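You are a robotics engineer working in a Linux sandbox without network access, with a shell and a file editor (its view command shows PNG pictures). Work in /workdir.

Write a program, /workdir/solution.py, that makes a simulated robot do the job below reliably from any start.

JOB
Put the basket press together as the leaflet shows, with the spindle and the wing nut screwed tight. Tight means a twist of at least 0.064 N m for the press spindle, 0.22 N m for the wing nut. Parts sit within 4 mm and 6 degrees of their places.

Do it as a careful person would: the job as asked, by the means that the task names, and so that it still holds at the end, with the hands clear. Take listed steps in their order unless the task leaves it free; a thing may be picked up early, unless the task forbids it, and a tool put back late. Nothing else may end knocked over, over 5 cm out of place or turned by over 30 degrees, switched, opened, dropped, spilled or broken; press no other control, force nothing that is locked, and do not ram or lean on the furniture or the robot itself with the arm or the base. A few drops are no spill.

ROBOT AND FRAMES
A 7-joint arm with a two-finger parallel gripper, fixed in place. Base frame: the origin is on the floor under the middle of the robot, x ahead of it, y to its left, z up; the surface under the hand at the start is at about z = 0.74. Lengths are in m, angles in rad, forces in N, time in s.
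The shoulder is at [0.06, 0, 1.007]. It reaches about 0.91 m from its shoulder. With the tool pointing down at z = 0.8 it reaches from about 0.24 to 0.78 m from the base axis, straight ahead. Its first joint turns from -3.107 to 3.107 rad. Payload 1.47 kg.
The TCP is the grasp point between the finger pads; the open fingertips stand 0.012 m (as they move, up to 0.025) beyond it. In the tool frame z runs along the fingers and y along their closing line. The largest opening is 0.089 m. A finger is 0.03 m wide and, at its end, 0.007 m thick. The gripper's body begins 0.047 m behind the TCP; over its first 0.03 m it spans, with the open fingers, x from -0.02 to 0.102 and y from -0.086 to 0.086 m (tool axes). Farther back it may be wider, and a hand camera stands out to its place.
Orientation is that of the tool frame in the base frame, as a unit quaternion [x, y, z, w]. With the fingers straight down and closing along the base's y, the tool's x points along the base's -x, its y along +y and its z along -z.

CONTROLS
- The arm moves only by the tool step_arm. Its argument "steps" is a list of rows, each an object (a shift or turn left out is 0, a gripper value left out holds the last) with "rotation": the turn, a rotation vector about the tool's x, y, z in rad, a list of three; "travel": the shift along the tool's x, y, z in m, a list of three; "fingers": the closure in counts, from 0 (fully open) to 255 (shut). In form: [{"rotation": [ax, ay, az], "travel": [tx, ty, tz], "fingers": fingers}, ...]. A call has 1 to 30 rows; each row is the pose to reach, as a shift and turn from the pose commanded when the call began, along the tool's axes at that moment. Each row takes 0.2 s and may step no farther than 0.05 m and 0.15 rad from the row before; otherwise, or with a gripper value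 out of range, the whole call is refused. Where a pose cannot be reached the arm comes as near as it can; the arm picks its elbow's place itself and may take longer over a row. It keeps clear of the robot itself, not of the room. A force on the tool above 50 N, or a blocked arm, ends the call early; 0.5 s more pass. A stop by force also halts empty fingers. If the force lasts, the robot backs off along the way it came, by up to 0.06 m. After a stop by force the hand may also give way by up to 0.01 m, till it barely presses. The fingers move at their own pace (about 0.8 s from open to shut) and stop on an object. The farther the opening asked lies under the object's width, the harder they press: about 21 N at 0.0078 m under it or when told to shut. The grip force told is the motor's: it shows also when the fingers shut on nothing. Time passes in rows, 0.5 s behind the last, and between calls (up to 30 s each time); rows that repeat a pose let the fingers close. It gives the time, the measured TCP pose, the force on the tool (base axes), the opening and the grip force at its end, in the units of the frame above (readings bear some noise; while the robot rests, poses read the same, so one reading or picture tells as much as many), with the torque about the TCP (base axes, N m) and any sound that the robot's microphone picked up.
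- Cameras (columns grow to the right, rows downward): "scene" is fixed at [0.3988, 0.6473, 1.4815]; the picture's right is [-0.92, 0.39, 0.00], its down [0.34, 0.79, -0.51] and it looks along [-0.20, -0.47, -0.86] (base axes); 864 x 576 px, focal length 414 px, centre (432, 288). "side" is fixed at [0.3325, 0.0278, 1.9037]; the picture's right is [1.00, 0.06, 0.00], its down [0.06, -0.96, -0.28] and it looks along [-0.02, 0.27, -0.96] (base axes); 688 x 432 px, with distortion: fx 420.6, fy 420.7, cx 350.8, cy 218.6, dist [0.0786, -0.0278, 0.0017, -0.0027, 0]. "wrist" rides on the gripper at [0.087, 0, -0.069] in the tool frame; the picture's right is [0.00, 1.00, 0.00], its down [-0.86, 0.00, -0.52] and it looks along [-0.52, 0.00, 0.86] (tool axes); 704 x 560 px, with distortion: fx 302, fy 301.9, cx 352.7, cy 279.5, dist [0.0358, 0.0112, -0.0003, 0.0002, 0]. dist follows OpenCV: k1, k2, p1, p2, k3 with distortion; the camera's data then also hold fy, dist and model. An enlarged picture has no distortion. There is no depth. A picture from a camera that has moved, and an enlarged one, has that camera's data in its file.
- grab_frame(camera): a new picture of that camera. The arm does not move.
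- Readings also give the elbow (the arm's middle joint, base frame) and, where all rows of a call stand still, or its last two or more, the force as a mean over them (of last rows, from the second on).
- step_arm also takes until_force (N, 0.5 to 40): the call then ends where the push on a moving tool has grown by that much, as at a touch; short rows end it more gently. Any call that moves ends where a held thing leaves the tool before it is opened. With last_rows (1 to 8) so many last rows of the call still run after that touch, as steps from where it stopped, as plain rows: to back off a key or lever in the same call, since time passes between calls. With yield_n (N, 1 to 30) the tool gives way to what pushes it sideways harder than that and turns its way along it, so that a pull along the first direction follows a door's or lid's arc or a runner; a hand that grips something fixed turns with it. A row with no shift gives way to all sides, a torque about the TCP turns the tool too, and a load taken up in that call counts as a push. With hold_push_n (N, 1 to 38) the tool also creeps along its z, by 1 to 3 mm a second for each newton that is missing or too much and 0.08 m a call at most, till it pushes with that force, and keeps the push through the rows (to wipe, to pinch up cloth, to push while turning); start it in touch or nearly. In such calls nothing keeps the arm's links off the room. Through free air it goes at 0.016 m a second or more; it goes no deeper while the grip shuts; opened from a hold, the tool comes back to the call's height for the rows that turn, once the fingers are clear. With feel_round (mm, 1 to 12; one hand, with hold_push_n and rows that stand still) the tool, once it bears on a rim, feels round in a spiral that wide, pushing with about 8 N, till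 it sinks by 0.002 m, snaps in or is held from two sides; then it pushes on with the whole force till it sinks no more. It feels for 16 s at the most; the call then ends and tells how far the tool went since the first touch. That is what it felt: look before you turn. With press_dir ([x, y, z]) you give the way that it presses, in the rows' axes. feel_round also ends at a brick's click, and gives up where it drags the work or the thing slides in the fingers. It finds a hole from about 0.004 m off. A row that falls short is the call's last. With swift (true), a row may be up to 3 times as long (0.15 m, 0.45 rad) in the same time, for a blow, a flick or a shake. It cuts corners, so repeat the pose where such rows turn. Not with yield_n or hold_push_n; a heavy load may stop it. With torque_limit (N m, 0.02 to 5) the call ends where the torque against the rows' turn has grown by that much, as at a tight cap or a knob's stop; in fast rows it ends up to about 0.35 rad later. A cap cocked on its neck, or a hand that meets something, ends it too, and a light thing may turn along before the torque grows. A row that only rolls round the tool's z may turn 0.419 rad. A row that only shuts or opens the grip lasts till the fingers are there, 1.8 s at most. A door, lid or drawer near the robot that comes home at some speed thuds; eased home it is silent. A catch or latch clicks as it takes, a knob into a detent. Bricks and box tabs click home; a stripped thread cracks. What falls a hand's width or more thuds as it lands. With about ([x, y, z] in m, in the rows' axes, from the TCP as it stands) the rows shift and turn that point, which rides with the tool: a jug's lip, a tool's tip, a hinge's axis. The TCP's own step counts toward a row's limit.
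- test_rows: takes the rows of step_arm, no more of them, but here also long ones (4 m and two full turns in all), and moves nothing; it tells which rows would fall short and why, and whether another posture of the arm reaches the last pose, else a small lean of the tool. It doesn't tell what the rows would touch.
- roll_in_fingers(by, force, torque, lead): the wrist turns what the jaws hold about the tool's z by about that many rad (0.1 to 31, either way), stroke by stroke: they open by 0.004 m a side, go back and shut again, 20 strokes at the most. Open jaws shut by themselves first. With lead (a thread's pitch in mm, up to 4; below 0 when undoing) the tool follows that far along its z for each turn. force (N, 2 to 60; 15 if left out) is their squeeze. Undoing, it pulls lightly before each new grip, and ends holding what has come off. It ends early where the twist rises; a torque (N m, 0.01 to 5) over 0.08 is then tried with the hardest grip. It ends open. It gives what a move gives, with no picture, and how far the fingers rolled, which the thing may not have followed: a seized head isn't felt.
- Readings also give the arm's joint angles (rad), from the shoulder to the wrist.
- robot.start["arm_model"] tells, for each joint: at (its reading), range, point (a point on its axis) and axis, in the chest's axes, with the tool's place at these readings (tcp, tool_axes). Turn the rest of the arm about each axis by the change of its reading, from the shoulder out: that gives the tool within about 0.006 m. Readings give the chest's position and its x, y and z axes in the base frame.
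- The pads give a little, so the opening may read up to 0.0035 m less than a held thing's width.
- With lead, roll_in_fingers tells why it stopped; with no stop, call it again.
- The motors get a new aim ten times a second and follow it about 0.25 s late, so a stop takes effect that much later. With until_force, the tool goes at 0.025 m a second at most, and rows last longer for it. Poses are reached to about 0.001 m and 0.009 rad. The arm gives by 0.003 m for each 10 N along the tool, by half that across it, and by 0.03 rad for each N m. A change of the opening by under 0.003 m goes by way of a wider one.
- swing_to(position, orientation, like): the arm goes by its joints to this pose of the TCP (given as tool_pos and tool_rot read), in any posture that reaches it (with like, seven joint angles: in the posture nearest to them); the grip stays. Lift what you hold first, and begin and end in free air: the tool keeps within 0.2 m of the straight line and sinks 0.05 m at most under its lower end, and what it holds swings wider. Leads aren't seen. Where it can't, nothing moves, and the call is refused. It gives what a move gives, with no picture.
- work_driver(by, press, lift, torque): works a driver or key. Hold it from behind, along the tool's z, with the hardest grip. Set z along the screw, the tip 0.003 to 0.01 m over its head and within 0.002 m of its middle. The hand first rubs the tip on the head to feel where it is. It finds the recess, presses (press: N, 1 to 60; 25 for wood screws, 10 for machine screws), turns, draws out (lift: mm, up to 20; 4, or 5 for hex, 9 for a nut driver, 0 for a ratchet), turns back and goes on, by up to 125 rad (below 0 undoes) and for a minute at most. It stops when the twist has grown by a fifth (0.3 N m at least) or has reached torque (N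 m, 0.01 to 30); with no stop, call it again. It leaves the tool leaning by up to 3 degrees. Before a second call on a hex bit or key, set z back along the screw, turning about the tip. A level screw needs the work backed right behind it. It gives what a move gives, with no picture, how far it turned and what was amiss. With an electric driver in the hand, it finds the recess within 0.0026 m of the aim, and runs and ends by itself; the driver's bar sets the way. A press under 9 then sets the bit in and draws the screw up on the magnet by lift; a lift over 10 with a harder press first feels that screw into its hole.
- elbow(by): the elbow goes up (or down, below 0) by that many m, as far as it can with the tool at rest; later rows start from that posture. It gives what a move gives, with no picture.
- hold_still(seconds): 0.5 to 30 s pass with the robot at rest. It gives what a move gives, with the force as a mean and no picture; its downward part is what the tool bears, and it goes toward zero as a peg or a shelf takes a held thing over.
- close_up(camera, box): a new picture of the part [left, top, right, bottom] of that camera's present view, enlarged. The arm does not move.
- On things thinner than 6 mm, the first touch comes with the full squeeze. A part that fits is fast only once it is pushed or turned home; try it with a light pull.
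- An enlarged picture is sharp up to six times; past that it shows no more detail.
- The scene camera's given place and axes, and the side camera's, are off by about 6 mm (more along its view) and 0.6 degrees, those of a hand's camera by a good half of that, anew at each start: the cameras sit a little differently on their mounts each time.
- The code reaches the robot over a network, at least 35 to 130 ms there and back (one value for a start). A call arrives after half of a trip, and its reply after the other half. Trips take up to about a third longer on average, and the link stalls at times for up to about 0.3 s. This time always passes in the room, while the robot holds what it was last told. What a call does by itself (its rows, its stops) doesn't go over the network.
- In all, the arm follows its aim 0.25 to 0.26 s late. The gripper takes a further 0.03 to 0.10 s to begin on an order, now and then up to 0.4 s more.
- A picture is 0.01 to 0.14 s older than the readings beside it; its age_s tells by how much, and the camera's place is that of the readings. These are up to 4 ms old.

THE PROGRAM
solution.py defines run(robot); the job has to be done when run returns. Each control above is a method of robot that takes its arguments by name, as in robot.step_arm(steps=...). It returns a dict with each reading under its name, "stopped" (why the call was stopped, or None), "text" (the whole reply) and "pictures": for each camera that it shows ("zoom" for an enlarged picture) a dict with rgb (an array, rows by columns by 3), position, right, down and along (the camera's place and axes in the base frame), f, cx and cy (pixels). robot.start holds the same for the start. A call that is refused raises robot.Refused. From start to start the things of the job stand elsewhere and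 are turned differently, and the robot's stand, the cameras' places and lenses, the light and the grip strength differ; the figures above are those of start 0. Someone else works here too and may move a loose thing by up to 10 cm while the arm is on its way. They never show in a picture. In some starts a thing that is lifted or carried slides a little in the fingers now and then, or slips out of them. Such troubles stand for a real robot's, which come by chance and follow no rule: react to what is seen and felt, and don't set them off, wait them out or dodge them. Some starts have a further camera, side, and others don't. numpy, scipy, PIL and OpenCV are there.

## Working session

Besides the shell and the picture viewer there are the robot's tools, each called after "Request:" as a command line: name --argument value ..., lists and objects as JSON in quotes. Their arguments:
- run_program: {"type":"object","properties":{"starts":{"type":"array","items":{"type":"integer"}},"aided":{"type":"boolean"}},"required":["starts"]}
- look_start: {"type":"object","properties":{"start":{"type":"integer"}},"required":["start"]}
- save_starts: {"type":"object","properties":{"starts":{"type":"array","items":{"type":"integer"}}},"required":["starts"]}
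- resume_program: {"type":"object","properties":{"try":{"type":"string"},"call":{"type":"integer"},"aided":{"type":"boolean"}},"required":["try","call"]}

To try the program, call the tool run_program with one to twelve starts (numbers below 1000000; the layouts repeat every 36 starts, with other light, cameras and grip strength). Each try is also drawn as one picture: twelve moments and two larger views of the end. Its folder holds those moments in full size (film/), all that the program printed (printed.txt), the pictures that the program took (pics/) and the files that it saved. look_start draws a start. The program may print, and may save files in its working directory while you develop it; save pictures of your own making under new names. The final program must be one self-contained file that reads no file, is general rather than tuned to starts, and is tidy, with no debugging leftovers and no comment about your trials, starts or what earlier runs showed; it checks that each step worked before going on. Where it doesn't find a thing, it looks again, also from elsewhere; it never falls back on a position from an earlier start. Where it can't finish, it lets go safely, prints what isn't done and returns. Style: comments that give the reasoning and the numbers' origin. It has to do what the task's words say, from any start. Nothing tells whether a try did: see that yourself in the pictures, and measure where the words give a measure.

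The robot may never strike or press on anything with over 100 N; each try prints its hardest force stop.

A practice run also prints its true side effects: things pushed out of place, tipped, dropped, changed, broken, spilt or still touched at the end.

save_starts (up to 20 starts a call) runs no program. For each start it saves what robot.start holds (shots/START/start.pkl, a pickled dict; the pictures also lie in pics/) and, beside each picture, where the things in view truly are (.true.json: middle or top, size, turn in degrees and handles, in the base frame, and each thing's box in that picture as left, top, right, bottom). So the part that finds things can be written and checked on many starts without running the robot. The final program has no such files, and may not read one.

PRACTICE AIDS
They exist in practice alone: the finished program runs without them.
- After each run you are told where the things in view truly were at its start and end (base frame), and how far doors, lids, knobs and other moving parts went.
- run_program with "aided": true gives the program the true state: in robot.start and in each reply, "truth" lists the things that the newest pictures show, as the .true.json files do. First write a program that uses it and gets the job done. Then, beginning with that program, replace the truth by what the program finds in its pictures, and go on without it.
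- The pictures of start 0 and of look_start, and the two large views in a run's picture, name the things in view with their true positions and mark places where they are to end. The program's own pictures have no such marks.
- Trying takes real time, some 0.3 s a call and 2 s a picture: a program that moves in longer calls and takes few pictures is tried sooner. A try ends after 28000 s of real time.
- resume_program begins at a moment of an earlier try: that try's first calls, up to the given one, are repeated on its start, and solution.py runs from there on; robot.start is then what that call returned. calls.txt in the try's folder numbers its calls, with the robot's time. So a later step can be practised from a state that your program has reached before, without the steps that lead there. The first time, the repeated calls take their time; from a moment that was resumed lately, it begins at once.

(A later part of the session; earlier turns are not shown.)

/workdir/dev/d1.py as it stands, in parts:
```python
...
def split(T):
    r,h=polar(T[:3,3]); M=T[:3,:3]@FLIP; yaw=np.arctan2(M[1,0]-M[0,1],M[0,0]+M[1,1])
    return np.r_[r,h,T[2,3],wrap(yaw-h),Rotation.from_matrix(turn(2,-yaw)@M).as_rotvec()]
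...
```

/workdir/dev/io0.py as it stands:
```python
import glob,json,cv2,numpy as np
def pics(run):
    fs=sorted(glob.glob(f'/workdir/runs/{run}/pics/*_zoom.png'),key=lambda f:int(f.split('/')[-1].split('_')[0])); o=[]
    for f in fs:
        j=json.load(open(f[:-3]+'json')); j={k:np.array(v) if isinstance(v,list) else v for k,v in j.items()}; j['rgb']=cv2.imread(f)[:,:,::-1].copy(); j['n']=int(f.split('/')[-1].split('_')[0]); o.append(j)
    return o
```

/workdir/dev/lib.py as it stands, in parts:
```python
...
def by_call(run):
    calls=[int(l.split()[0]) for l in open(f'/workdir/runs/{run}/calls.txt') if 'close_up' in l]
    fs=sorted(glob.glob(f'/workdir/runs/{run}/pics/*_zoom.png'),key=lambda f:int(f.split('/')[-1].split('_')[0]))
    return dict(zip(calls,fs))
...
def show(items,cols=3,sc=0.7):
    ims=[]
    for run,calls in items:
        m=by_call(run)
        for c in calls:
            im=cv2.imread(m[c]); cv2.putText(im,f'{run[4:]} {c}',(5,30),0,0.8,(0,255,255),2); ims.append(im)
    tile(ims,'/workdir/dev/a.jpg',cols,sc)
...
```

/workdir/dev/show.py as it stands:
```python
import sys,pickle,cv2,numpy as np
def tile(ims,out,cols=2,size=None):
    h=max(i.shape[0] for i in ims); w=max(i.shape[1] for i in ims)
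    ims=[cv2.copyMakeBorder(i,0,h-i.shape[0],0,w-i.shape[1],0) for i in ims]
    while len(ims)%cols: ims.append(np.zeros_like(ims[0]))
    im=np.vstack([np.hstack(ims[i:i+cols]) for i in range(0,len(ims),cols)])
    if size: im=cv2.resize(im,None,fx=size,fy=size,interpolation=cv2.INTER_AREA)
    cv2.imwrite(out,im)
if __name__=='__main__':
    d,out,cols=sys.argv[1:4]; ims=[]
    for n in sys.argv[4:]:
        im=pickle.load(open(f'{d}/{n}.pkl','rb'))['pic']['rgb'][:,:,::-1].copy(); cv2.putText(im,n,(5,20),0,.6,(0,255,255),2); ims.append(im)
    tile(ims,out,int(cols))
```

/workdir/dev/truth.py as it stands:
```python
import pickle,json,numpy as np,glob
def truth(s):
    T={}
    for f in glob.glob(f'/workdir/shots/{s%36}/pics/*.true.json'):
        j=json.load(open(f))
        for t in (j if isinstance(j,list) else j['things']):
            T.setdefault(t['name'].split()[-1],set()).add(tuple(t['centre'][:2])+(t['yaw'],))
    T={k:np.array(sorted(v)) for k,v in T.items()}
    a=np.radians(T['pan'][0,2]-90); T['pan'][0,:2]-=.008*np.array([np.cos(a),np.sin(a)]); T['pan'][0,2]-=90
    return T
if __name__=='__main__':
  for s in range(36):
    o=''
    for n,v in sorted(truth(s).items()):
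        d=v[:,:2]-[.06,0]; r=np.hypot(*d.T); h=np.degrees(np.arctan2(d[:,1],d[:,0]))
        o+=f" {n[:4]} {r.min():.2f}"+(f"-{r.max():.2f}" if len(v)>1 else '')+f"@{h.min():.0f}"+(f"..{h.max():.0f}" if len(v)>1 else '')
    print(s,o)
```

Request:
run_program --starts '[216,217,218,219,220,221,222,223,224,225,226,227]'

```text
start 216: the program ran to its end; ended at 922 s after 482 calls; force stops 0; side effects: none; picture: runs/041_start216/film.png
truly, at the start (base frame, m): press pan middle [0.359, 0.45, 0.773], turned -49.0 degrees; oak stave middle [-0.043, 0.647, 0.801], turned -43.0 degrees; oak stave middle [-0.009, 0.616, 0.801], turned -43.0 degrees; oak stave middle [0.025, 0.585, 0.801], turned -43.0 degrees; oak stave middle [0.059, 0.554, 0.801], turned -43.0 degrees; oak stave middle [0.093, 0.523, 0.801], turned -43.0 degrees; oak stave middle [0.127, 0.492, 0.801], turned -43.0 degrees; oak stave middle [0.001, 0.695, 0.801], turned -43.0 degrees; oak stave middle [0.034, 0.663, 0.801], turned -43.0 degrees; oak stave middle [0.068, 0.632, 0.801], turned -43.0 degrees; oak stave middle [0.102, 0.601, 0.801], turned -43.0 degrees; oak stave middle [0.136, 0.57, 0.801], turned -43.0 degrees; oak stave middle [0.17, 0.539, 0.801], turned -43.0 degrees; press hoop middle [0.166, 0.76, 0.747], turned 144.0 degrees; drain disc middle [0.775, 0.199, 0.752], turned -164.0 degrees; press follower middle [0.613, 0.318, 0.777], turned 129.0 degrees
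truly, at the end (base frame, m): press pan middle [0.359, 0.45, 0.773], turned -49.0 degrees; oak stave middle [0.377, 0.394, 0.84], turned -169.0 degrees; oak stave middle [0.306, 0.475, 0.84], turned -109.0 degrees; oak stave middle [0.324, 0.502, 0.84], turned -139.0 degrees; oak stave middle [0.353, 0.516, 0.84], turned -169.0 degrees; oak stave middle [0.384, 0.514, 0.84], turned 161.0 degrees; oak stave middle [0.411, 0.496, 0.84], turned -49.0 degrees; oak stave middle [0.345, 0.397, 0.84], turned 161.0 degrees; oak stave middle [0.318, 0.414, 0.84], turned -49.0 degrees; oak stave middle [0.304, 0.443, 0.84], turned -79.0 degrees; oak stave middle [0.405, 0.408, 0.84], turned -139.0 degrees; oak stave middle [0.424, 0.435, 0.84], turned -109.0 degrees; oak stave middle [0.425, 0.467, 0.84], turned -79.0 degrees; press hoop middle [0.364, 0.455, 0.886], turned 131.0 degrees; drain disc middle [0.364, 0.456, 0.797], turned -108.0 degrees; press follower middle [0.365, 0.455, 0.846], turned 128.0 degrees
DROP follower
the follower: dropped on purpose
DROP spindle
the spindle: dropped on purpose
DROP block
the upper block: dropped on purpose
the wing nut: stopped in row 4: the force on the tool changed by as much as was asked
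the wing nut: the wing nut has moved
DROP wing nut
the wing nut: dropped on purpose
ALL RECOVERED

start 217: the program ran to its end; ended at 800 s after 456 calls; force stops 0; side effects: bp stave8 on the floor; picture: runs/041_start217/film.png
truly, at the start (base frame, m): press pan middle [0.515, -0.298, 0.773], turned -80.0 degrees; oak stave middle [0.354, 0.106, 0.801], turned -95.0 degrees; oak stave middle [0.349, 0.06, 0.801], turned -95.0 degrees; oak stave middle [0.345, 0.014, 0.801], turned -95.0 degrees; oak stave middle [0.341, -0.031, 0.801], turned -95.0 degrees; oak stave middle [0.337, -0.077, 0.801], turned -95.0 degrees; oak stave middle [0.332, -0.123, 0.801], turned -95.0 degrees; oak stave middle [0.417, 0.1, 0.801], turned -95.0 degrees; oak stave middle [0.413, 0.054, 0.801], turned -95.0 degrees; oak stave middle [0.409, 0.008, 0.801], turned -95.0 degrees; oak stave middle [0.405, -0.037, 0.801], turned -95.0 degrees; oak stave middle [0.4, -0.083, 0.801], turned -95.0 degrees; oak stave middle [0.396, -0.129, 0.801], turned -95.0 degrees; press hoop middle [0.615, -0.053, 0.747], turned 168.0 degrees; drain disc middle [0.546, -0.684, 0.752], turned -83.0 degrees; press follower middle [0.545, -0.536, 0.777], turned -17.0 degrees
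truly, at the end (base frame, m): press pan middle [0.515, -0.298, 0.773], turned -80.0 degrees; oak stave middle [0.571, -0.258, 0.84], turned 130.0 degrees; oak stave middle [0.585, -0.286, 0.84], turned 100.0 degrees; oak stave middle [0.563, -0.345, 0.84], turned -140.0 degrees; oak stave middle [0.582, -0.318, 0.84], turned -111.0 degrees; oak stave middle [0.583, 0.258, 0.751], turned 33.0 degrees; oak stave middle [0.533, -0.358, 0.84], turned 10.0 degrees; oak stave middle [0.405, -0.474, 0.746], turned -152.0 degrees; oak stave middle [0.257, -0.11, 0.04], turned 114.0 degrees; oak stave middle [0.545, -0.239, 0.84], turned 159.0 degrees; oak stave middle [0.501, -0.355, 0.84], turned -21.0 degrees; oak stave middle [0.476, -0.337, 0.84], turned -50.0 degrees; oak stave middle [0.513, -0.236, 0.84], turned 10.0 degrees; press hoop middle [0.615, -0.053, 0.747], turned 168.0 degrees; drain disc middle [0.524, -0.296, 0.797], turned -73.0 degrees; press follower middle [0.545, -0.536, 0.777], turned -17.0 degrees
DROP stave
stave 3: dropped on purpose
DROP stave
stave 9: dropped on purpose
DROP stave
stave 9: dropped on purpose
stave 9: the stave doesn't sit in the fingers as it was taken
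stave 9: the stave doesn't sit in the fingers as it was taken
stave 9: the stave doesn't sit in the fingers as it was taken
stave 9: the stave doesn't sit in the fingers as it was taken
DROP stave
stave 10: dropped on purpose
stave 10: the arm fell short
stave 10: it found no way there; nothing moved
stave 10: it found no way there; nothing moved
stave 10: it found no way there; nothing moved
stave 10: it found no way there; nothing moved
stave 10: it found no way there; nothing moved
stave 10: it found no way there; nothing moved
stave 10: it found no way there; nothing moved
stave 10: it found no way there; nothing moved
LOST stave 10 too many mishaps with stave 10

start 218: the program ran to its end; ended at 630 s after 336 calls; force stops 0; side effects: none; picture: runs/041_start218/film.png
truly, at the start (base frame, m): press pan middle [0.61, 0.283, 0.773], turned 138.0 degrees; oak stave middle [0.184, 0.384, 0.801], turned -53.0 degrees; oak stave middle [0.211, 0.347, 0.801], turned -53.0 degrees; oak stave middle [0.239, 0.31, 0.801], turned -53.0 degrees; oak stave middle [0.266, 0.273, 0.801], turned -53.0 degrees; oak stave middle [0.293, 0.236, 0.801], turned -53.0 degrees; oak stave middle [0.321, 0.2, 0.801], turned -53.0 degrees; oak stave middle [0.235, 0.422, 0.801], turned -53.0 degrees; oak stave middle [0.262, 0.385, 0.801], turned -53.0 degrees; oak stave middle [0.29, 0.348, 0.801], turned -53.0 degrees; oak stave middle [0.317, 0.312, 0.801], turned -53.0 degrees; oak stave middle [0.345, 0.275, 0.801], turned -53.0 degrees; oak stave middle [0.372, 0.238, 0.801], turned -53.0 degrees; press hoop middle [0.436, 0.538, 0.747], turned 150.0 degrees; drain disc middle [0.71, -0.086, 0.752], turned -137.0 degrees; press follower middle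 [0.779, 0.094, 0.777], turned -26.0 degrees
truly, at the end (base frame, m): press pan middle [0.61, 0.283, 0.773], turned 138.0 degrees; oak stave middle [0.559, 0.319, 0.84], turned -132.0 degrees; oak stave middle [0.649, 0.237, 0.84], turned -132.0 degrees; oak stave middle [0.618, 0.337, 0.84], turned 168.0 degrees; oak stave middle [0.664, 0.264, 0.84], turned -102.0 degrees; oak stave middle [0.647, 0.323, 0.84], turned 137.0 degrees; oak stave middle [0.664, 0.295, 0.84], turned -73.0 degrees; oak stave middle [0.546, 0.258, 0.84], turned -73.0 degrees; oak stave middle [0.564, 0.232, 0.84], turned 138.0 degrees; oak stave middle [0.544, 0.291, 0.84], turned -102.0 degrees; oak stave middle [0.592, 0.218, 0.84], turned 168.0 degrees; oak stave middle [0.623, 0.22, 0.84], turned -162.0 degrees; oak stave middle [0.586, 0.336, 0.84], turned 18.0 degrees; press hoop middle [0.603, 0.281, 0.887], turned 137.0 degrees; drain disc middle [0.605, 0.277, 0.797], turned -104.0 degrees; press follower middle [0.605, 0.278, 0.846], turned 5.0 degrees
DROP hoop
the hoop: dropped on purpose
DROP spindle
the spindle: dropped on purpose
LOST the spindle the spindle stands where the hand can't take it

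start 219: the program ran to its end; ended at 76 s after 26 calls; force stops 0; side effects: none; picture: runs/041_start219/film.png
truly, at the start (base frame, m): press pan middle [0.607, 0.378, 0.773], turned 132.0 degrees; oak stave middle [0.162, 0.34, 0.801], turned -36.0 degrees; oak stave middle [0.199, 0.313, 0.801], turned -36.0 degrees; oak stave middle [0.236, 0.286, 0.801], turned -36.0 degrees; oak stave middle [0.274, 0.259, 0.801], turned -36.0 degrees; oak stave middle [0.311, 0.232, 0.801], turned -36.0 degrees; oak stave middle [0.348, 0.205, 0.801], turned -36.0 degrees; oak stave middle [0.2, 0.392, 0.801], turned -36.0 degrees; oak stave middle [0.237, 0.365, 0.801], turned -36.0 degrees; oak stave middle [0.274, 0.338, 0.801], turned -36.0 degrees; oak stave middle [0.311, 0.311, 0.801], turned -36.0 degrees; oak stave middle [0.349, 0.284, 0.801], turned -36.0 degrees; oak stave middle [0.386, 0.257, 0.801], turned -36.0 degrees; press hoop middle [0.358, 0.526, 0.747], turned -78.0 degrees; drain disc middle [0.891, 0.045, 0.752], turned 141.0 degrees; press follower middle [0.739, 0.175, 0.777], turned -53.0 degrees
truly, at the end (base frame, m): press pan middle [0.607, 0.378, 0.773], turned 132.0 degrees; oak stave middle [0.162, 0.34, 0.801], turned -36.0 degrees; oak stave middle [0.199, 0.313, 0.801], turned -36.0 degrees; oak stave middle [0.236, 0.286, 0.801], turned -36.0 degrees; oak stave middle [0.274, 0.259, 0.801], turned -36.0 degrees; oak stave middle [0.311, 0.232, 0.801], turned -36.0 degrees; oak stave middle [0.348, 0.205, 0.801], turned -36.0 degrees; oak stave middle [0.2, 0.392, 0.801], turned -36.0 degrees; oak stave middle [0.237, 0.365, 0.801], turned -36.0 degrees; oak stave middle [0.274, 0.338, 0.801],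 turned -36.0 degrees; oak stave middle [0.311, 0.311, 0.801], turned -36.0 degrees; oak stave middle [0.349, 0.284, 0.801], turned -36.0 degrees; oak stave middle [0.386, 0.257, 0.801], turned -36.0 degrees; press hoop middle [0.358, 0.526, 0.747], turned -78.0 degrees; drain disc middle [0.891, 0.045, 0.752], turned 141.0 degrees; press follower middle [0.739, 0.175, 0.777], turned -53.0 degrees
LOST finding the parts not found: rack, stand, drain disc, block

start 220: the program ran to its end; ended at 756 s after 370 calls; force stops 0; side effects: none; picture: runs/041_start220/film.png
truly, at the start (base frame, m): press pan middle [0.561, 0.265, 0.773], turned -38.0 degrees; oak stave middle [0.094, 0.425, 0.801], turned -42.0 degrees; oak stave middle [0.128, 0.395, 0.801], turned -42.0 degrees; oak stave middle [0.163, 0.364, 0.801], turned -42.0 degrees; oak stave middle [0.197, 0.334, 0.801], turned -42.0 degrees; oak stave middle [0.232, 0.303, 0.801], turned -42.0 degrees; oak stave middle [0.266, 0.272, 0.801], turned -42.0 degrees; oak stave middle [0.137, 0.473, 0.801], turned -42.0 degrees; oak stave middle [0.171, 0.443, 0.801], turned -42.0 degrees; oak stave middle [0.205, 0.412, 0.801], turned -42.0 degrees; oak stave middle [0.24, 0.381, 0.801], turned -42.0 degrees; oak stave middle [0.274, 0.351, 0.801], turned -42.0 degrees; oak stave middle [0.308, 0.32, 0.801], turned -42.0 degrees; press hoop middle [0.461, 0.512, 0.747], turned 65.0 degrees; drain disc middle [0.92, -0.019, 0.752], turned -87.0 degrees; press follower middle [0.746, 0.138, 0.777], turned -123.0 degrees
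truly, at the end (base frame, m): press pan middle [0.561, 0.265, 0.773], turned -38.0 degrees; oak stave middle [0.615, 0.233, 0.84], turned -128.0 degrees; oak stave middle [0.604, 0.32, 0.84], turned 142.0 degrees; oak stave middle [0.528, 0.223, 0.84], turned -38.0 degrees; oak stave middle [0.589, 0.214, 0.84], turned -158.0 degrees; oak stave middle [0.557, 0.21, 0.84], turned 172.0 degrees; oak stave middle [0.623, 0.295, 0.84], turned -68.0 degrees; oak stave middle [0.505, 0.28, 0.84], turned -98.0 degrees; oak stave middle [0.517, 0.31, 0.84], turned -128.0 degrees; oak stave middle [0.543, 0.329, 0.84], turned -158.0 degrees; oak stave middle [0.667, 0.208, 0.746], turned 150.0 degrees; oak stave middle [0.574, 0.333, 0.84], turned -8.0 degrees; oak stave middle [0.627, 0.263, 0.84], turned -98.0 degrees; press hoop middle [0.461, 0.512, 0.747], turned 65.0 degrees; drain disc middle [0.567, 0.272, 0.797], turned -65.0 degrees; press follower middle [0.746, 0.138, 0.777], turned -123.0 degrees
DROP stave
stave 2: dropped on purpose
DROP stave
stave 2: dropped on purpose
DROP stave
stave 2: dropped on purpose
DROP stave
stave 5: dropped on purpose
stave 9: stopped in row 14: the held thing left the tool
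LOST stave 12 the stave stands where the hand can't take it

start 221: the program ran to its end; ended at 576 s after 348 calls; force stops 0; side effects: none; picture: runs/041_start221/film.png
truly, at the start (base frame, m): press pan middle [0.521, 0.263, 0.773], turned -37.0 degrees; oak stave middle [0.108, 0.421, 0.801], turned -51.0 degrees; oak stave middle [0.137, 0.385, 0.801], turned -51.0 degrees; oak stave middle [0.166, 0.349, 0.801], turned -51.0 degrees; oak stave middle [0.195, 0.313, 0.801], turned -51.0 degrees; oak stave middle [0.223, 0.277, 0.801], turned -51.0 degrees; oak stave middle [0.252, 0.241, 0.801], turned -51.0 degrees; oak stave middle [0.158, 0.461, 0.801], turned -51.0 degrees; oak stave middle [0.187, 0.425, 0.801], turned -51.0 degrees; oak stave middle [0.216, 0.389, 0.801], turned -51.0 degrees; oak stave middle [0.245, 0.353, 0.801], turned -51.0 degrees; oak stave middle [0.273, 0.317, 0.801], turned -51.0 degrees; oak stave middle [0.302, 0.281, 0.801], turned -51.0 degrees; press hoop middle [0.375, 0.473, 0.747], turned -107.0 degrees; drain disc middle [0.873, -0.05, 0.752], turned -163.0 degrees; press follower middle [0.788, 0.069, 0.777], turned -131.0 degrees
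truly, at the end (base frame, m): press pan middle [0.521, 0.263, 0.773], turned -37.0 degrees; oak stave middle [0.468, 0.279, 0.841], turned -97.0 degrees; oak stave middle [0.55, 0.212, 0.84], turned -157.0 degrees; oak stave middle [0.534, 0.329, 0.84], turned 173.0 degrees; oak stave middle [0.585, 0.264, 0.84], turned -97.0 degrees; oak stave middle [0.563, 0.319, 0.84], turned 143.0 degrees; oak stave middle [0.582, 0.293, 0.84], turned -67.0 degrees; oak stave middle [0.469, 0.246, 0.84], turned -67.0 degrees; oak stave middle [0.488, 0.22, 0.84], turned 143.0 degrees; oak stave middle [0.518, 0.208, 0.84], turned 173.0 degrees; oak stave middle [0.476, 0.307, 0.84], turned -127.0 degrees; oak stave middle [0.502, 0.325, 0.84], turned -157.0 degrees; oak stave middle [0.575, 0.232, 0.84], turned -127.0 degrees; press hoop middle [0.526, 0.295, 0.872], turned 157.0 degrees; drain disc middle [0.526, 0.269, 0.797], turned -125.0 degrees; press follower middle [0.419, 0.484, 0.777], turned -86.0 degrees
DROP hoop
the hoop: dropped on purpose
the follower: stopped in row 1: the force on the tool changed by as much as was asked
the follower: stopped in row 1: the force on the tool changed by as much as was asked
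the follower: stopped in row 1: the force on the tool changed by as much as was asked
the follower: stopped in row 1: the force on the tool changed by as much as was asked
the follower: stopped in row 1: the force on the tool changed by as much as was asked
LOST the follower the pan is nowhere to be seen

start 222: the program ran to its end; ended at 852 s after 461 calls; force stops 0; side effects: none; picture: runs/041_start222/film.png
truly, at the start (base frame, m): press pan middle [0.523, 0.279, 0.773], turned -48.0 degrees; oak stave middle [0.104, 0.423, 0.801], turned -51.0 degrees; oak stave middle [0.133, 0.387, 0.801], turned -51.0 degrees; oak stave middle [0.161, 0.352, 0.801], turned -51.0 degrees; oak stave middle [0.19, 0.316, 0.801], turned -51.0 degrees; oak stave middle [0.219, 0.28, 0.801], turned -51.0 degrees; oak stave middle [0.248, 0.244, 0.801], turned -51.0 degrees; oak stave middle [0.154, 0.463, 0.801], turned -51.0 degrees; oak stave middle [0.183, 0.428, 0.801], turned -51.0 degrees; oak stave middle [0.211, 0.392, 0.801], turned -51.0 degrees; oak stave middle [0.24, 0.356, 0.801], turned -51.0 degrees; oak stave middle [0.269, 0.32, 0.801], turned -51.0 degrees; oak stave middle [0.298, 0.284, 0.801], turned -51.0 degrees; press hoop middle [0.48, 0.544, 0.747], turned -153.0 degrees; drain disc middle [0.888, 0.007, 0.752], turned -102.0 degrees; press follower middle [0.758, 0.153, 0.777], turned -34.0 degrees
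truly, at the end (base frame, m): press pan middle [0.523, 0.279, 0.773], turned -48.0 degrees; oak stave middle [0.469, 0.272, 0.84], turned 102.0 degrees; oak stave middle [0.571, 0.239, 0.84], turned -139.0 degrees; oak stave middle [0.549, 0.344, 0.84], turned 162.0 degrees; oak stave middle [0.59, 0.297, 0.84], turned -78.0 degrees; oak stave middle [0.483, 0.243, 0.84], turned -48.0 degrees; oak stave middle [0.576, 0.326, 0.84], turned 132.0 degrees; oak stave middle [0.471, 0.304, 0.84], turned -108.0 degrees; oak stave middle [0.511, 0.226, 0.84], turned 162.0 degrees; oak stave middle [0.542, 0.224, 0.84], turned -168.0 degrees; oak stave middle [0.487, 0.331, 0.84], turned -138.0 degrees; oak stave middle [0.517, 0.346, 0.84], turned -168.0 degrees; oak stave middle [0.588, 0.265, 0.84], turned -108.0 degrees; press hoop middle [0.48, 0.544, 0.747], turned -153.0 degrees; drain disc middle [0.53, 0.285, 0.797], turned -47.0 degrees; press follower middle [0.758, 0.153, 0.777], turned -34.0 degrees
DROP stave
stave 1: dropped on purpose
DROP stave
stave 2: dropped on purpose
DROP stave
stave 9: dropped on purpose
DROP stave
stave 9: dropped on purpose
stave 12: the fingers missed the stave
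stave 12: the stave has moved
ALL RECOVERED

start 223: the program ran to its end; ended at 859 s after 420 calls; force stops 0; side effects: none; picture: runs/041_start223/film.png
truly, at the start (base frame, m): press pan middle [0.574, 0.195, 0.773], turned -44.0 degrees; oak stave middle [0.164, 0.363, 0.801], turned -50.0 degrees; oak stave middle [0.194, 0.327, 0.801], turned -50.0 degrees; oak stave middle [0.223, 0.292, 0.801], turned -50.0 degrees; oak stave middle [0.253, 0.257, 0.801], turned -50.0 degrees; oak stave middle [0.282, 0.221, 0.801], turned -50.0 degrees; oak stave middle [0.312, 0.186, 0.801], turned -50.0 degrees; oak stave middle [0.213, 0.404, 0.801], turned -50.0 degrees; oak stave middle [0.243, 0.368, 0.801], turned -50.0 degrees; oak stave middle [0.272, 0.333, 0.801], turned -50.0 degrees; oak stave middle [0.302, 0.298, 0.801], turned -50.0 degrees; oak stave middle [0.331, 0.263, 0.801], turned -50.0 degrees; oak stave middle [0.361, 0.227, 0.801], turned -50.0 degrees; press hoop middle [0.408, 0.46, 0.747], turned -168.0 degrees; drain disc middle [0.877, 0.018, 0.752], turned 57.0 degrees; press follower middle [0.769, 0.119, 0.777], turned -38.0 degrees
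truly, at the end (base frame, m): press pan middle [0.574, 0.195, 0.773], turned -44.0 degrees; oak stave middle [0.562, 0.26, 0.84], turned -164.0 degrees; oak stave middle [0.639, 0.186, 0.84], turned -104.0 degrees; oak stave middle [0.622, 0.245, 0.84], turned 136.0 degrees; oak stave middle [0.384, 0.291, 0.795], turned -121.0 degrees; oak stave middle [0.119, 0.546, 0.751], turned 84.0 degrees; oak stave middle [0.639, 0.218, 0.84], turned 106.0 degrees; oak stave middle [0.213, 0.403, 0.801], turned -50.0 degrees; oak stave middle [0.538, 0.379, 0.746], turned 121.0 degrees; oak stave middle [0.535, 0.244, 0.84], turned -134.0 degrees; oak stave middle [0.163, 0.363, 0.801], turned -50.0 degrees; oak stave middle [0.624, 0.158, 0.84], turned 46.0 degrees; oak stave middle [0.595, 0.261, 0.84], turned 166.0 degrees; press hoop middle [0.408, 0.46, 0.747], turned -168.0 degrees; drain disc middle [0.582, 0.2, 0.797], turned 131.0 degrees; press follower middle [0.77, 0.119, 0.777], turned -38.0 degrees
the drain disc: the fingers missed the drain disc
the drain disc: the drain disc has moved
DROP drain disc
the drain disc: dropped on purpose
DROP stave
stave 2: dropped on purpose
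DROP stave
stave 2: dropped on purpose
DROP stave
stave 4: dropped on purpose
DROP stave
stave 9: dropped on purpose
LOST stave 9 the stave sits in the fingers so that it can't be set down

start 224: the program ran to its end; ended at 890 s after 439 calls; force stops 0; side effects: none; picture: runs/041_start224/film.png
truly, at the start (base frame, m): press pan middle [0.555, 0.014, 0.773], turned -94.0 degrees; oak stave middle [0.436, 0.411, 0.801], turned -102.0 degrees; oak stave middle [0.426, 0.366, 0.801], turned -102.0 degrees; oak stave middle [0.416, 0.321, 0.801], turned -102.0 degrees; oak stave middle [0.406, 0.276, 0.801], turned -102.0 degrees; oak stave middle [0.397, 0.231, 0.801], turned -102.0 degrees; oak stave middle [0.387, 0.186, 0.801], turned -102.0 degrees; oak stave middle [0.498, 0.397, 0.801], turned -102.0 degrees; oak stave middle [0.489, 0.353, 0.801], turned -102.0 degrees; oak stave middle [0.479, 0.308, 0.801], turned -102.0 degrees; oak stave middle [0.469, 0.263, 0.801], turned -102.0 degrees; oak stave middle [0.459, 0.218, 0.801], turned -102.0 degrees; oak stave middle [0.449, 0.173, 0.801], turned -102.0 degrees; press hoop middle [0.658, 0.3, 0.747], turned 67.0 degrees; drain disc middle [0.663, -0.426, 0.752], turned 168.0 degrees; press follower middle [0.6, -0.178, 0.777], turned -110.0 degrees
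truly, at the end (base frame, m): press pan middle [0.555, 0.013, 0.773], turned -94.0 degrees; oak stave middle [0.508, -0.014, 0.84], turned 116.0 degrees; oak stave middle [0.536, 0.068, 0.84], turned -154.0 degrees; oak stave middle [0.567, 0.074, 0.84], turned 176.0 degrees; oak stave middle [0.597, 0.064, 0.84], turned 146.0 degrees; oak stave middle [0.618, 0.041, 0.84], turned 116.0 degrees; oak stave middle [0.625, 0.009, 0.84], turned -94.0 degrees; oak stave middle [0.502, 0.017, 0.84], turned -93.0 degrees; oak stave middle [0.512, 0.047, 0.84], turned -124.0 degrees; oak stave middle [0.528, -0.04, 0.84], turned 146.0 degrees; oak stave middle [0.56, -0.05, 0.84], turned 177.0 degrees; oak stave middle [0.591, -0.043, 0.84], turned -154.0 degrees; oak stave middle [0.615, -0.021, 0.84], turned -124.0 degrees; press hoop middle [0.563, 0.01, 0.887], turned 86.0 degrees; drain disc middle [0.563, 0.013, 0.797], turned -120.0 degrees; press follower middle [0.564, 0.013, 0.846], turned -98.0 degrees
DROP hoop
the hoop: dropped on purpose
DROP block
the lower block: dropped on purpose
DROP washer
the washer: dropped on purpose
LOST the washer the washer stands where the hand can't take it

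start 225: the program ran to its end; ended at 945 s after 488 calls; force stops 0; side effects: none; picture: runs/041_start225/film.png
truly, at the start (base frame, m): press pan middle [0.598, 0.193, 0.773], turned -47.0 degrees; oak stave middle [0.225, 0.403, 0.801], turned -63.0 degrees; oak stave middle [0.246, 0.361, 0.801], turned -63.0 degrees; oak stave middle [0.266, 0.32, 0.801], turned -63.0 degrees; oak stave middle [0.287, 0.279, 0.801], turned -63.0 degrees; oak stave middle [0.308, 0.238, 0.801], turned -63.0 degrees; oak stave middle [0.328, 0.197, 0.801], turned -63.0 degrees; oak stave middle [0.282, 0.431, 0.801], turned -63.0 degrees; oak stave middle [0.303, 0.39, 0.801], turned -63.0 degrees; oak stave middle [0.324, 0.349, 0.801], turned -63.0 degrees; oak stave middle [0.344, 0.308, 0.801], turned -63.0 degrees; oak stave middle [0.365, 0.267, 0.801], turned -63.0 degrees; oak stave middle [0.385, 0.226, 0.801], turned -63.0 degrees; press hoop middle [0.521, 0.468, 0.747], turned 134.0 degrees; drain disc middle [0.928, 0.032, 0.752], turned -58.0 degrees; press follower middle [0.763, -0.01, 0.777], turned -59.0 degrees
truly, at the end (base frame, m): press pan middle [0.598, 0.193, 0.773], turned -47.0 degrees; oak stave middle [0.586, 0.139, 0.84], turned 163.0 degrees; oak stave middle [0.618, 0.138, 0.84], turned -167.0 degrees; oak stave middle [0.622, 0.258, 0.84], turned 163.0 degrees; oak stave middle [0.663, 0.181, 0.84], turned -107.0 degrees; oak stave middle [0.649, 0.241, 0.84], turned 133.0 degrees; oak stave middle [0.664, 0.212, 0.84], turned -77.0 degrees; oak stave middle [0.544, 0.184, 0.84], turned -77.0 degrees; oak stave middle [0.559, 0.156, 0.84], turned 133.0 degrees; oak stave middle [0.545, 0.216, 0.84],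 turned -107.0 degrees; oak stave middle [0.561, 0.244, 0.84], turned -137.0 degrees; oak stave middle [0.59, 0.258, 0.84], turned -167.0 degrees; oak stave middle [0.647, 0.153, 0.84], turned -137.0 degrees; press hoop middle [0.605, 0.198, 0.886], turned -47.0 degrees; drain disc middle [0.605, 0.199, 0.797], turned -30.0 degrees; press follower middle [0.605, 0.199, 0.846], turned -45.0 degrees
DROP follower
the follower: dropped on purpose
DROP spindle
the spindle: dropped on purpose
DROP block
the lower block: dropped on purpose
the upper block: the fingers missed the block
the upper block: the block has moved
LOST the upper block the block stands where the hand can't take it

start 226: the program ran to its end; ended at 1065 s after 561 calls; force stops 0; side effects: none; picture: runs/041_start226/film.png
truly, at the start (base frame, m): press pan middle [0.366, 0.445, 0.773], turned -45.0 degrees; oak stave middle [-0.016, 0.684, 0.801], turned -61.0 degrees; oak stave middle [0.006, 0.644, 0.801], turned -61.0 degrees; oak stave middle [0.028, 0.604, 0.801], turned -61.0 degrees; oak stave middle [0.05, 0.563, 0.801], turned -61.0 degrees; oak stave middle [0.073, 0.523, 0.801], turned -61.0 degrees; oak stave middle [0.095, 0.483, 0.801], turned -61.0 degrees; oak stave middle [0.04, 0.715, 0.801], turned -61.0 degrees; oak stave middle [0.062, 0.675, 0.801], turned -61.0 degrees; oak stave middle [0.084, 0.634, 0.801], turned -61.0 degrees; oak stave middle [0.106, 0.594, 0.801], turned -61.0 degrees; oak stave middle [0.129, 0.554, 0.801], turned -61.0 degrees; oak stave middle [0.151, 0.514, 0.801], turned -61.0 degrees; press hoop middle [0.279, 0.689, 0.747], turned -23.0 degrees; drain disc middle [0.652, 0.257, 0.752], turned 51.0 degrees;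 press follower middle [0.554, 0.362, 0.777], turned -38.0 degrees
truly, at the end (base frame, m): press pan middle [0.366, 0.445, 0.773], turned -45.0 degrees; oak stave middle [0.356, 0.391, 0.84], turned 165.0 degrees; oak stave middle [0.388, 0.391, 0.84], turned -165.0 degrees; oak stave middle [0.415, 0.407, 0.84], turned -135.0 degrees; oak stave middle [0.431, 0.434, 0.84], turned -106.0 degrees; oak stave middle [0.432, 0.466, 0.84], turned -76.0 degrees; oak stave middle [0.416, 0.494, 0.84], turned -46.0 degrees; oak stave middle [0.328, 0.407, 0.84], turned -45.0 degrees; oak stave middle [0.312, 0.435, 0.84], turned -75.0 degrees; oak stave middle [0.312, 0.466, 0.84], turned -105.0 degrees; oak stave middle [0.328, 0.494, 0.84], turned -135.0 degrees; oak stave middle [0.356, 0.511, 0.84], turned -165.0 degrees; oak stave middle [0.389, 0.51, 0.84], turned 165.0 degrees; press hoop middle [0.37, 0.452, 0.887], turned -46.0 degrees; drain disc middle [0.372, 0.45, 0.797], turned 80.0 degrees; press follower middle [0.372, 0.451, 0.846], turned 39.0 degrees
DROP follower
the follower: dropped on purpose
DROP spindle
the spindle: dropped on purpose
DROP block
the lower block: dropped on purpose
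DROP washer
the washer: dropped on purpose
ALL RECOVERED

start 227: the program ran to its end; ended at 916 s after 479 calls; force stops 0; side effects: none; picture: runs/041_start227/film.png
truly, at the start (base frame, m): press pan middle [0.506, 0.299, 0.773], turned -40.0 degrees; oak stave middle [0.049, 0.46, 0.801], turned -39.0 degrees; oak stave middle [0.085, 0.431, 0.801], turned -39.0 degrees; oak stave middle [0.12, 0.402, 0.801], turned -39.0 degrees; oak stave middle [0.156, 0.373, 0.801], turned -39.0 degrees; oak stave middle [0.192, 0.344, 0.801], turned -39.0 degrees; oak stave middle [0.227, 0.315, 0.801], turned -39.0 degrees; oak stave middle [0.09, 0.51, 0.801], turned -39.0 degrees; oak stave middle [0.125, 0.481, 0.801], turned -39.0 degrees; oak stave middle [0.161, 0.451, 0.801], turned -39.0 degrees; oak stave middle [0.196, 0.422, 0.801], turned -39.0 degrees; oak stave middle [0.232, 0.393, 0.801], turned -39.0 degrees; oak stave middle [0.268, 0.364, 0.801], turned -39.0 degrees; press hoop middle [0.321, 0.575, 0.747], turned 177.0 degrees; drain disc middle [0.807, 0.092, 0.752], turned 45.0 degrees; press follower middle [0.692, 0.212, 0.777], turned -42.0 degrees
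truly, at the end (base frame, m): press pan middle [0.506, 0.299, 0.773], turned -40.0 degrees; oak stave middle [0.472, 0.258, 0.84], turned -40.0 degrees; oak stave middle [0.489, 0.364, 0.84], turned -160.0 degrees; oak stave middle [0.45, 0.316, 0.84], turned 80.0 degrees; oak stave middle [0.572, 0.295, 0.84], turned -100.0 degrees; oak stave middle [0.551, 0.353, 0.84], turned 140.0 degrees; oak stave middle [0.569, 0.327, 0.84], turned -70.0 degrees; oak stave middle [0.501, 0.244, 0.84], turned 171.0 degrees; oak stave middle [0.453, 0.284, 0.84], turned 111.0 degrees; oak stave middle [0.463, 0.345, 0.84], turned -130.0 degrees; oak stave middle [0.533, 0.247, 0.84], turned -160.0 degrees; oak stave middle [0.559, 0.266, 0.84], turned -130.0 degrees; oak stave middle [0.522, 0.366, 0.84], turned 171.0 degrees; press hoop middle [0.321, 0.575, 0.747], turned 177.0 degrees; drain disc middle [0.514, 0.307, 0.797], turned 80.0 degrees; press follower middle [0.692, 0.212, 0.777], turned -42.0 degrees
DROP stave
stave 4: dropped on purpose
stave 4: the stave has moved
DROP stave
stave 8: dropped on purpose
DROP stave
stave 8: dropped on purpose
DROP stave
stave 8: dropped on purpose
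stave 9: the stave has moved
ALL RECOVERED
```

```bash
cd /workdir/dev; cat ../runs/041_start219/log.txt | cut -c1-200; python3 - <<'E'
from lib import *
m=by_call('041_start219'); print(sorted(m))
show([('041_start219',sorted(m))],4,0.55)
E
```

```text
[24 68] LOST finding the parts not found: rack, stand, drain disc, block
[4, 6, 8, 10, 12, 14, 16, 18, 20, 22, 24]
```

View /workdir/dev/a.jpg

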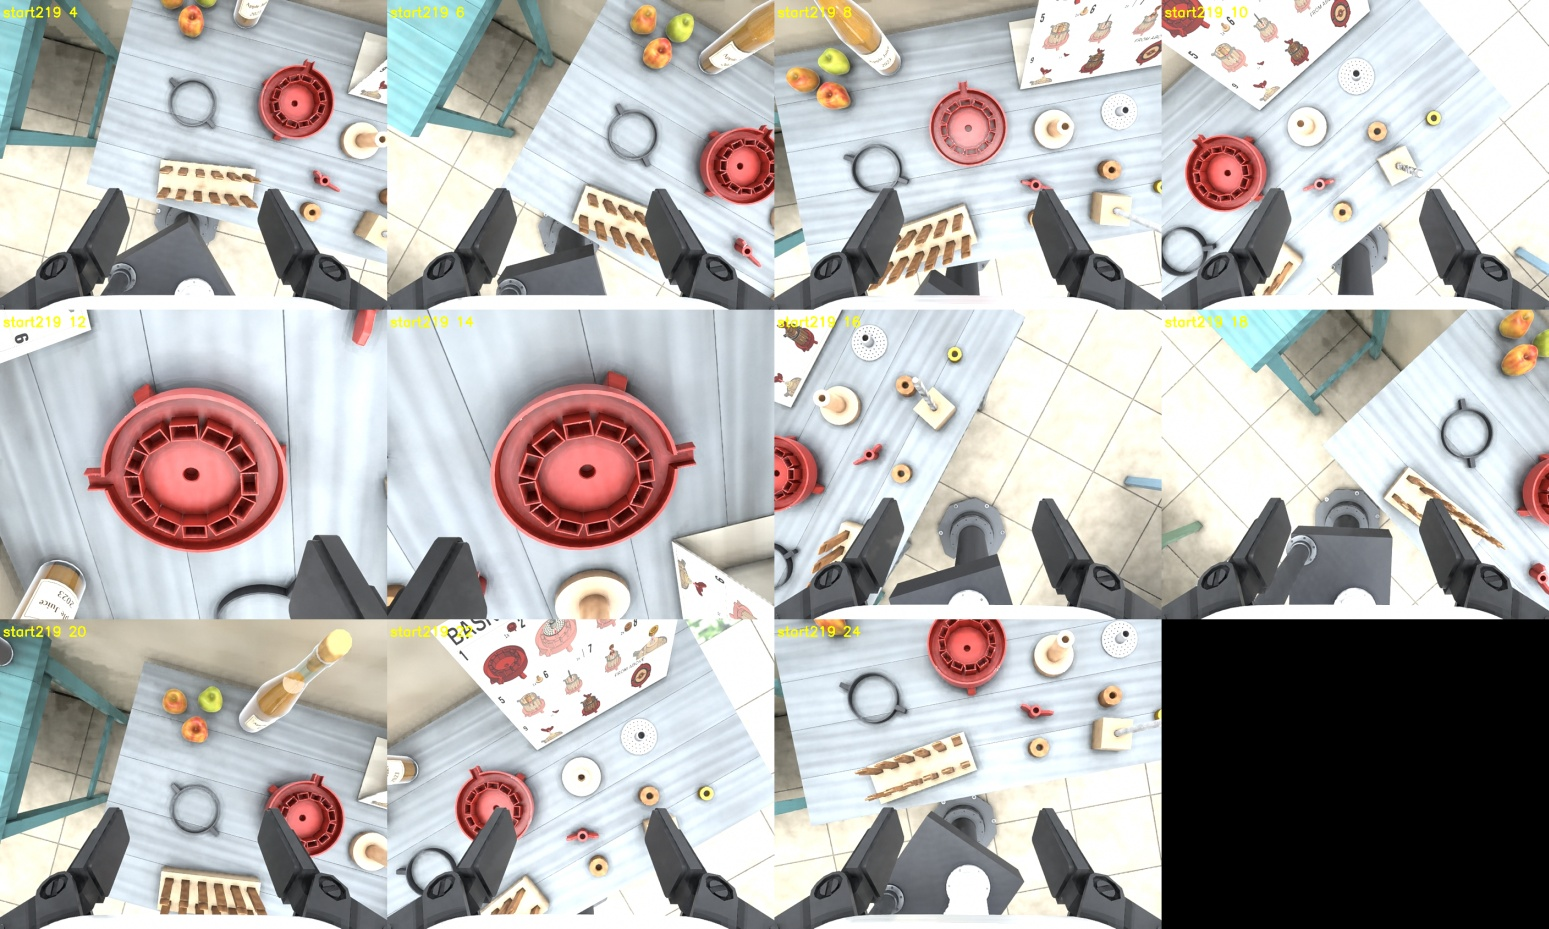

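Request:
save_starts --starts '[500,501,502,503,504,505,506,507,508,509,510,511,512,513,514,515,516,517,518,519]'

```text
shots/500: start.pkl, pics/000_scene.true.json, pics/000_wrist.true.json, pics/000_side.true.json
shots/501: start.pkl, pics/000_scene.true.json, pics/000_wrist.true.json, pics/000_side.true.json
shots/502: start.pkl, pics/000_scene.true.json, pics/000_wrist.true.json, pics/000_side.true.json
shots/503: start.pkl, pics/000_scene.true.json, pics/000_wrist.true.json, pics/000_side.true.json
shots/504: start.pkl, pics/000_scene.true.json, pics/000_wrist.true.json, pics/000_side.true.json
shots/505: start.pkl, pics/000_scene.true.json, pics/000_wrist.true.json, pics/000_side.true.json
shots/506: start.pkl, pics/000_scene.true.json, pics/000_wrist.true.json, pics/000_side.true.json
shots/507: start.pkl, pics/000_scene.true.json, pics/000_wrist.true.json, pics/000_side.true.json
shots/508: start.pkl, pics/000_scene.true.json, pics/000_wrist.true.json, pics/000_side.true.json
shots/509: start.pkl, pics/000_scene.true.json, pics/000_wrist.true.json, pics/000_side.true.json
shots/510: start.pkl, pics/000_scene.true.json, pics/000_wrist.true.json, pics/000_side.true.json
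shots/511: start.pkl, pics/000_scene.true.json, pics/000_wrist.true.json, pics/000_side.true.json
shots/512: start.pkl, pics/000_scene.true.json, pics/000_wrist.true.json, pics/000_side.true.json
shots/513: start.pkl, pics/000_scene.true.json, pics/000_wrist.true.json, pics/000_side.true.json
shots/514: start.pkl, pics/000_scene.true.json, pics/000_wrist.true.json, pics/000_side.true.json
shots/515: start.pkl, pics/000_scene.true.json, pics/000_wrist.true.json, pics/000_side.true.json
shots/516: start.pkl, pics/000_scene.true.json, pics/000_wrist.true.json, pics/000_side.true.json
shots/517: start.pkl, pics/000_scene.true.json, pics/000_wrist.true.json, pics/000_side.true.json
shots/518: start.pkl, pics/000_scene.true.json, pics/000_wrist.true.json, pics/000_side.true.json
shots/519: start.pkl, pics/000_scene.true.json, pics/000_wrist.true.json, pics/000_side.true.json
```

```bash
cd /workdir; ls shots | tr '\n' ' '; ls shots/500 shots/500/pics; cat dev/io0.py dev/truth.py; cat shots/500/pics/*wrist.json | head -50 | tr -d ' \n'; df -h . | tail -1
```

```text
0 1 10 11 12 13 14 15 16 17 18 19 2 20 21 22 23 24 25 26 27 28 29 3 30 31 32 33 34 35 4 5 500 501 502 503 504 505 506 507 508 509 510 511 512 513 514 515 516 517 518 519 6 7 8 9 shots/500:
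pics
start.pkl

shots/500/pics:
000_scene.json
000_scene.png
000_scene.true.json
000_side.json
000_side.png
000_side.true.json
000_wrist.json
000_wrist.png
000_wrist.true.json
import glob,json,cv2,numpy as np
def pics(run):
    fs=sorted(glob.glob(f'/workdir/runs/{run}/pics/*_zoom.png'),key=lambda f:int(f.split('/')[-1].split('_')[0])); o=[]
    for f in fs:
        j=json.load(open(f[:-3]+'json')); j={k:np.array(v) if isinstance(v,list) else v for k,v in j.items()}; j['rgb']=cv2.imread(f)[:,:,::-1].copy(); j['n']=int(f.split('/')[-1].split('_')[0]); o.append(j)
    return o
import pickle,json,numpy as np,glob
def truth(s):
    T={}
    for f in glob.glob(f'/workdir/shots/{s%36}/pics/*.true.json'):
        j=json.load(open(f))
        for t in (j if isinstance(j,list) else j['things']):
            T.setdefault(t['name'].split()[-1],set()).add(tuple(t['centre'][:2])+(t['yaw'],))
    T={k:np.array(sorted(v)) for k,v in T.items()}
    a=np.radians(T['pan'][0,2]-90); T['pan'][0,:2]-=.008*np.array([np.cos(a),np.sin(a)]); T['pan'][0,2]-=90
    return T
if __name__=='__main__':
  for s in range(36):
    o=''
    for n,v in sorted(truth(s).items()):
        d=v[:,:2]-[.06,0]; r=np.hypot(*d.T); h=np.degrees(np.arctan2(d[:,1],d[:,0]))
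        o+=f" {n[:4]} {r.min():.2f}"+(f"-{r.max():.2f}" if len(v)>1 else '')+f"@{h.min():.0f}"+(f"..{h.max():.0f}" if len(v)>1 else '')
    print(s,o)
{"position":[0.3583,0.295,1.0775],"right":[-0.0004,1.0,0.0004],"down":[0.8559,0.0002,0.5172],"along":[0.5172,0.0005,-0.8559],"f":302.0,"cx":352.7,"cy":279.5,"fy":301.9,"dist":[0.0358,0.0112,-0.0003,0.0002,0],"model":"radial","age_s":0.053}/dev/vda        252G  7.9G   74G  10% /
```

```bash
cd /workdir/dev; cat > t57.py <<'E'
import glob,cv2,numpy as np,json
S={}
for d in sorted(glob.glob('/workdir/runs/*_start*'))+sorted(glob.glob('/workdir/shots/*')):
    s=int(d.split('start')[-1].split('/')[-1])
    fs=sorted(glob.glob(d+'/pics/*wrist.png'))
    if not fs or 'runs' in d and not fs[0].endswith('000_wrist.png'): fs=[f for f in glob.glob(d+'/pics/*') if f.endswith('_zoom.png')]; fs=sorted(fs)[2:3]
    if not fs: continue
    im=cv2.imread(fs[0])[:,:,::-1].astype(float)
    hand=im[470:500,120:160].reshape(-1,3)
    S.setdefault(s,[]).append((np.median(im[:330].reshape(-1,3),0),(im[:400].max(2)>252).mean(),fs[0]))
r=sorted((v[0][0].mean(),s,v[0][0],round(v[0][1],2),v[0][2][9:]) for s,v in S.items())
print(len(r))
for x in r[:6]+r[len(r)//2:len(r)//2+1]+r[-16:]: print(*x)
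E
python3 t57.py; ls ../runs/041_start219/pics | head -30 | tr '\n' ' '
```

```text
134
94.66666666666667 184 [90. 95. 99.] 0.0 runs/036_start184/pics/000_wrist.png
97.66666666666667 141 [103.  97.  93.] 0.0 runs/035_start141/pics/000_wrist.png
106.66666666666667 513 [110. 106. 104.] 0.0 shots/513/pics/000_wrist.png
112.33333333333333 207 [118. 114. 105.] 0.0 runs/040_start207/pics/000_wrist.png
114.0 20 [115. 114. 113.] 0.0 shots/20/pics/000_wrist.png
121.0 61 [113. 121. 129.] 0.0 runs/021_start61/pics/000_wrist.png
144.0 138 [145. 144. 143.] 0.0 runs/026_start138/pics/000_wrist.png
161.66666666666666 19 [170. 166. 149.] 0.0 runs/024_start19/pics/000_wrist.png
162.0 2 [161. 161. 164.] 0.0 shots/2/pics/000_wrist.png
162.0 31 [165. 165. 156.] 0.0 runs/024_start31/pics/000_wrist.png
163.66666666666666 226 [170. 168. 153.] 0.0 runs/041_start226/pics/000_wrist.png
165.0 122 [170. 169. 156.] 0.01 runs/026_start122/pics/000_wrist.png
166.0 26 [166. 165. 167.] 0.01 runs/022_start26/pics/000_wrist.png
166.0 110 [169. 163. 166.] 0.0 runs/026_start110/pics/000_wrist.png
167.33333333333334 33 [171. 170. 161.] 0.0 shots/33/pics/000_wrist.png
168.66666666666666 202 [175. 172. 159.] 0.0 runs/039_start202/pics/000_wrist.png
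169.33333333333334 15 [164. 169. 175.] 0.0 shots/15/pics/000_wrist.png
169.66666666666666 515 [168. 168. 173.] 0.0 shots/515/pics/000_wrist.png
172.0 214 [166. 177. 173.] 0.0 runs/040_start214/pics/000_wrist.png
172.66666666666666 51 [165. 174. 179.] 0.0 runs/021_start51/pics/000_wrist.png
177.0 192 [197. 175. 159.] 0.02 runs/039_start192/pics/000_wrist.png
181.33333333333334 121 [178. 185. 181.] 0.02 runs/026_start121/pics/000_wrist.png
238.33333333333334 219 [232. 242. 241.] 0.44 runs/041_start219/pics/000_wrist.png
000_scene.json 000_scene.png 000_side.json 000_side.png 000_wrist.json 000_wrist.png 004_zoom.json 004_zoom.png 007_zoom.json 007_zoom.png 009_zoom.json 009_zoom.png 012_zoom.json 012_zoom.png 014_zoom.json 014_zoom.png 017_zoom.json 017_zoom.png 020_zoom.json 020_zoom.png 023_zoom.json 023_zoom.png 026_zoom.json 026_zoom.png 029_zoom.json 029_zoom.png 032_zoom.json 032_zoom.png 
```

Request:
save_starts --starts '[520,521,522,523,524,525,526,527,528,529,530,531,532,533,534,535,536,537,538,539]'

```text
shots/520: start.pkl, pics/000_scene.true.json, pics/000_wrist.true.json, pics/000_side.true.json
shots/521: start.pkl, pics/000_scene.true.json, pics/000_wrist.true.json, pics/000_side.true.json
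shots/522: start.pkl, pics/000_scene.true.json, pics/000_wrist.true.json, pics/000_side.true.json
shots/523: start.pkl, pics/000_scene.true.json, pics/000_wrist.true.json, pics/000_side.true.json
shots/524: start.pkl, pics/000_scene.true.json, pics/000_wrist.true.json, pics/000_side.true.json
shots/525: start.pkl, pics/000_scene.true.json, pics/000_wrist.true.json, pics/000_side.true.json
shots/526: start.pkl, pics/000_scene.true.json, pics/000_wrist.true.json, pics/000_side.true.json
shots/527: start.pkl, pics/000_scene.true.json, pics/000_wrist.true.json, pics/000_side.true.json
shots/528: start.pkl, pics/000_scene.true.json, pics/000_wrist.true.json, pics/000_side.true.json
shots/529: start.pkl, pics/000_scene.true.json, pics/000_wrist.true.json, pics/000_side.true.json
shots/530: start.pkl, pics/000_scene.true.json, pics/000_wrist.true.json, pics/000_side.true.json
shots/531: start.pkl, pics/000_scene.true.json, pics/000_wrist.true.json, pics/000_side.true.json
shots/532: start.pkl, pics/000_scene.true.json, pics/000_wrist.true.json, pics/000_side.true.json
shots/533: start.pkl, pics/000_scene.true.json, pics/000_wrist.true.json, pics/000_side.true.json
shots/534: start.pkl, pics/000_scene.true.json, pics/000_wrist.true.json, pics/000_side.true.json
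shots/535: start.pkl, pics/000_scene.true.json, pics/000_wrist.true.json, pics/000_side.true.json
shots/536: start.pkl, pics/000_scene.true.json, pics/000_wrist.true.json, pics/000_side.true.json
shots/537: start.pkl, pics/000_scene.true.json, pics/000_wrist.true.json, pics/000_side.true.json
shots/538: start.pkl, pics/000_scene.true.json, pics/000_wrist.true.json, pics/000_side.true.json
shots/539: start.pkl, pics/000_scene.true.json, pics/000_wrist.true.json, pics/000_side.true.json
```

Request:
save_starts --starts '[540,541,542,543,544,545,546,547,548,549,550,551,552,553,554,555,556,557,558,559]'

```text
shots/540: start.pkl, pics/000_scene.true.json, pics/000_wrist.true.json, pics/000_side.true.json
shots/541: start.pkl, pics/000_scene.true.json, pics/000_wrist.true.json, pics/000_side.true.json
shots/542: start.pkl, pics/000_scene.true.json, pics/000_wrist.true.json, pics/000_side.true.json
shots/543: start.pkl, pics/000_scene.true.json, pics/000_wrist.true.json, pics/000_side.true.json
shots/544: start.pkl, pics/000_scene.true.json, pics/000_wrist.true.json, pics/000_side.true.json
shots/545: start.pkl, pics/000_scene.true.json, pics/000_wrist.true.json, pics/000_side.true.json
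shots/546: start.pkl, pics/000_scene.true.json, pics/000_wrist.true.json, pics/000_side.true.json
shots/547: start.pkl, pics/000_scene.true.json, pics/000_wrist.true.json, pics/000_side.true.json
shots/548: start.pkl, pics/000_scene.true.json, pics/000_wrist.true.json, pics/000_side.true.json
shots/549: start.pkl, pics/000_scene.true.json, pics/000_wrist.true.json, pics/000_side.true.json
shots/550: start.pkl, pics/000_scene.true.json, pics/000_wrist.true.json, pics/000_side.true.json
shots/551: start.pkl, pics/000_scene.true.json, pics/000_wrist.true.json, pics/000_side.true.json
shots/552: start.pkl, pics/000_scene.true.json, pics/000_wrist.true.json, pics/000_side.true.json
shots/553: start.pkl, pics/000_scene.true.json, pics/000_wrist.true.json, pics/000_side.true.json
shots/554: start.pkl, pics/000_scene.true.json, pics/000_wrist.true.json, pics/000_side.true.json
shots/555: start.pkl, pics/000_scene.true.json, pics/000_wrist.true.json, pics/000_side.true.json
shots/556: start.pkl, pics/000_scene.true.json, pics/000_wrist.true.json, pics/000_side.true.json
shots/557: start.pkl, pics/000_scene.true.json, pics/000_wrist.true.json, pics/000_side.true.json
shots/558: start.pkl, pics/000_scene.true.json, pics/000_wrist.true.json, pics/000_side.true.json
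shots/559: start.pkl, pics/000_scene.true.json, pics/000_wrist.true.json, pics/000_side.true.json
```

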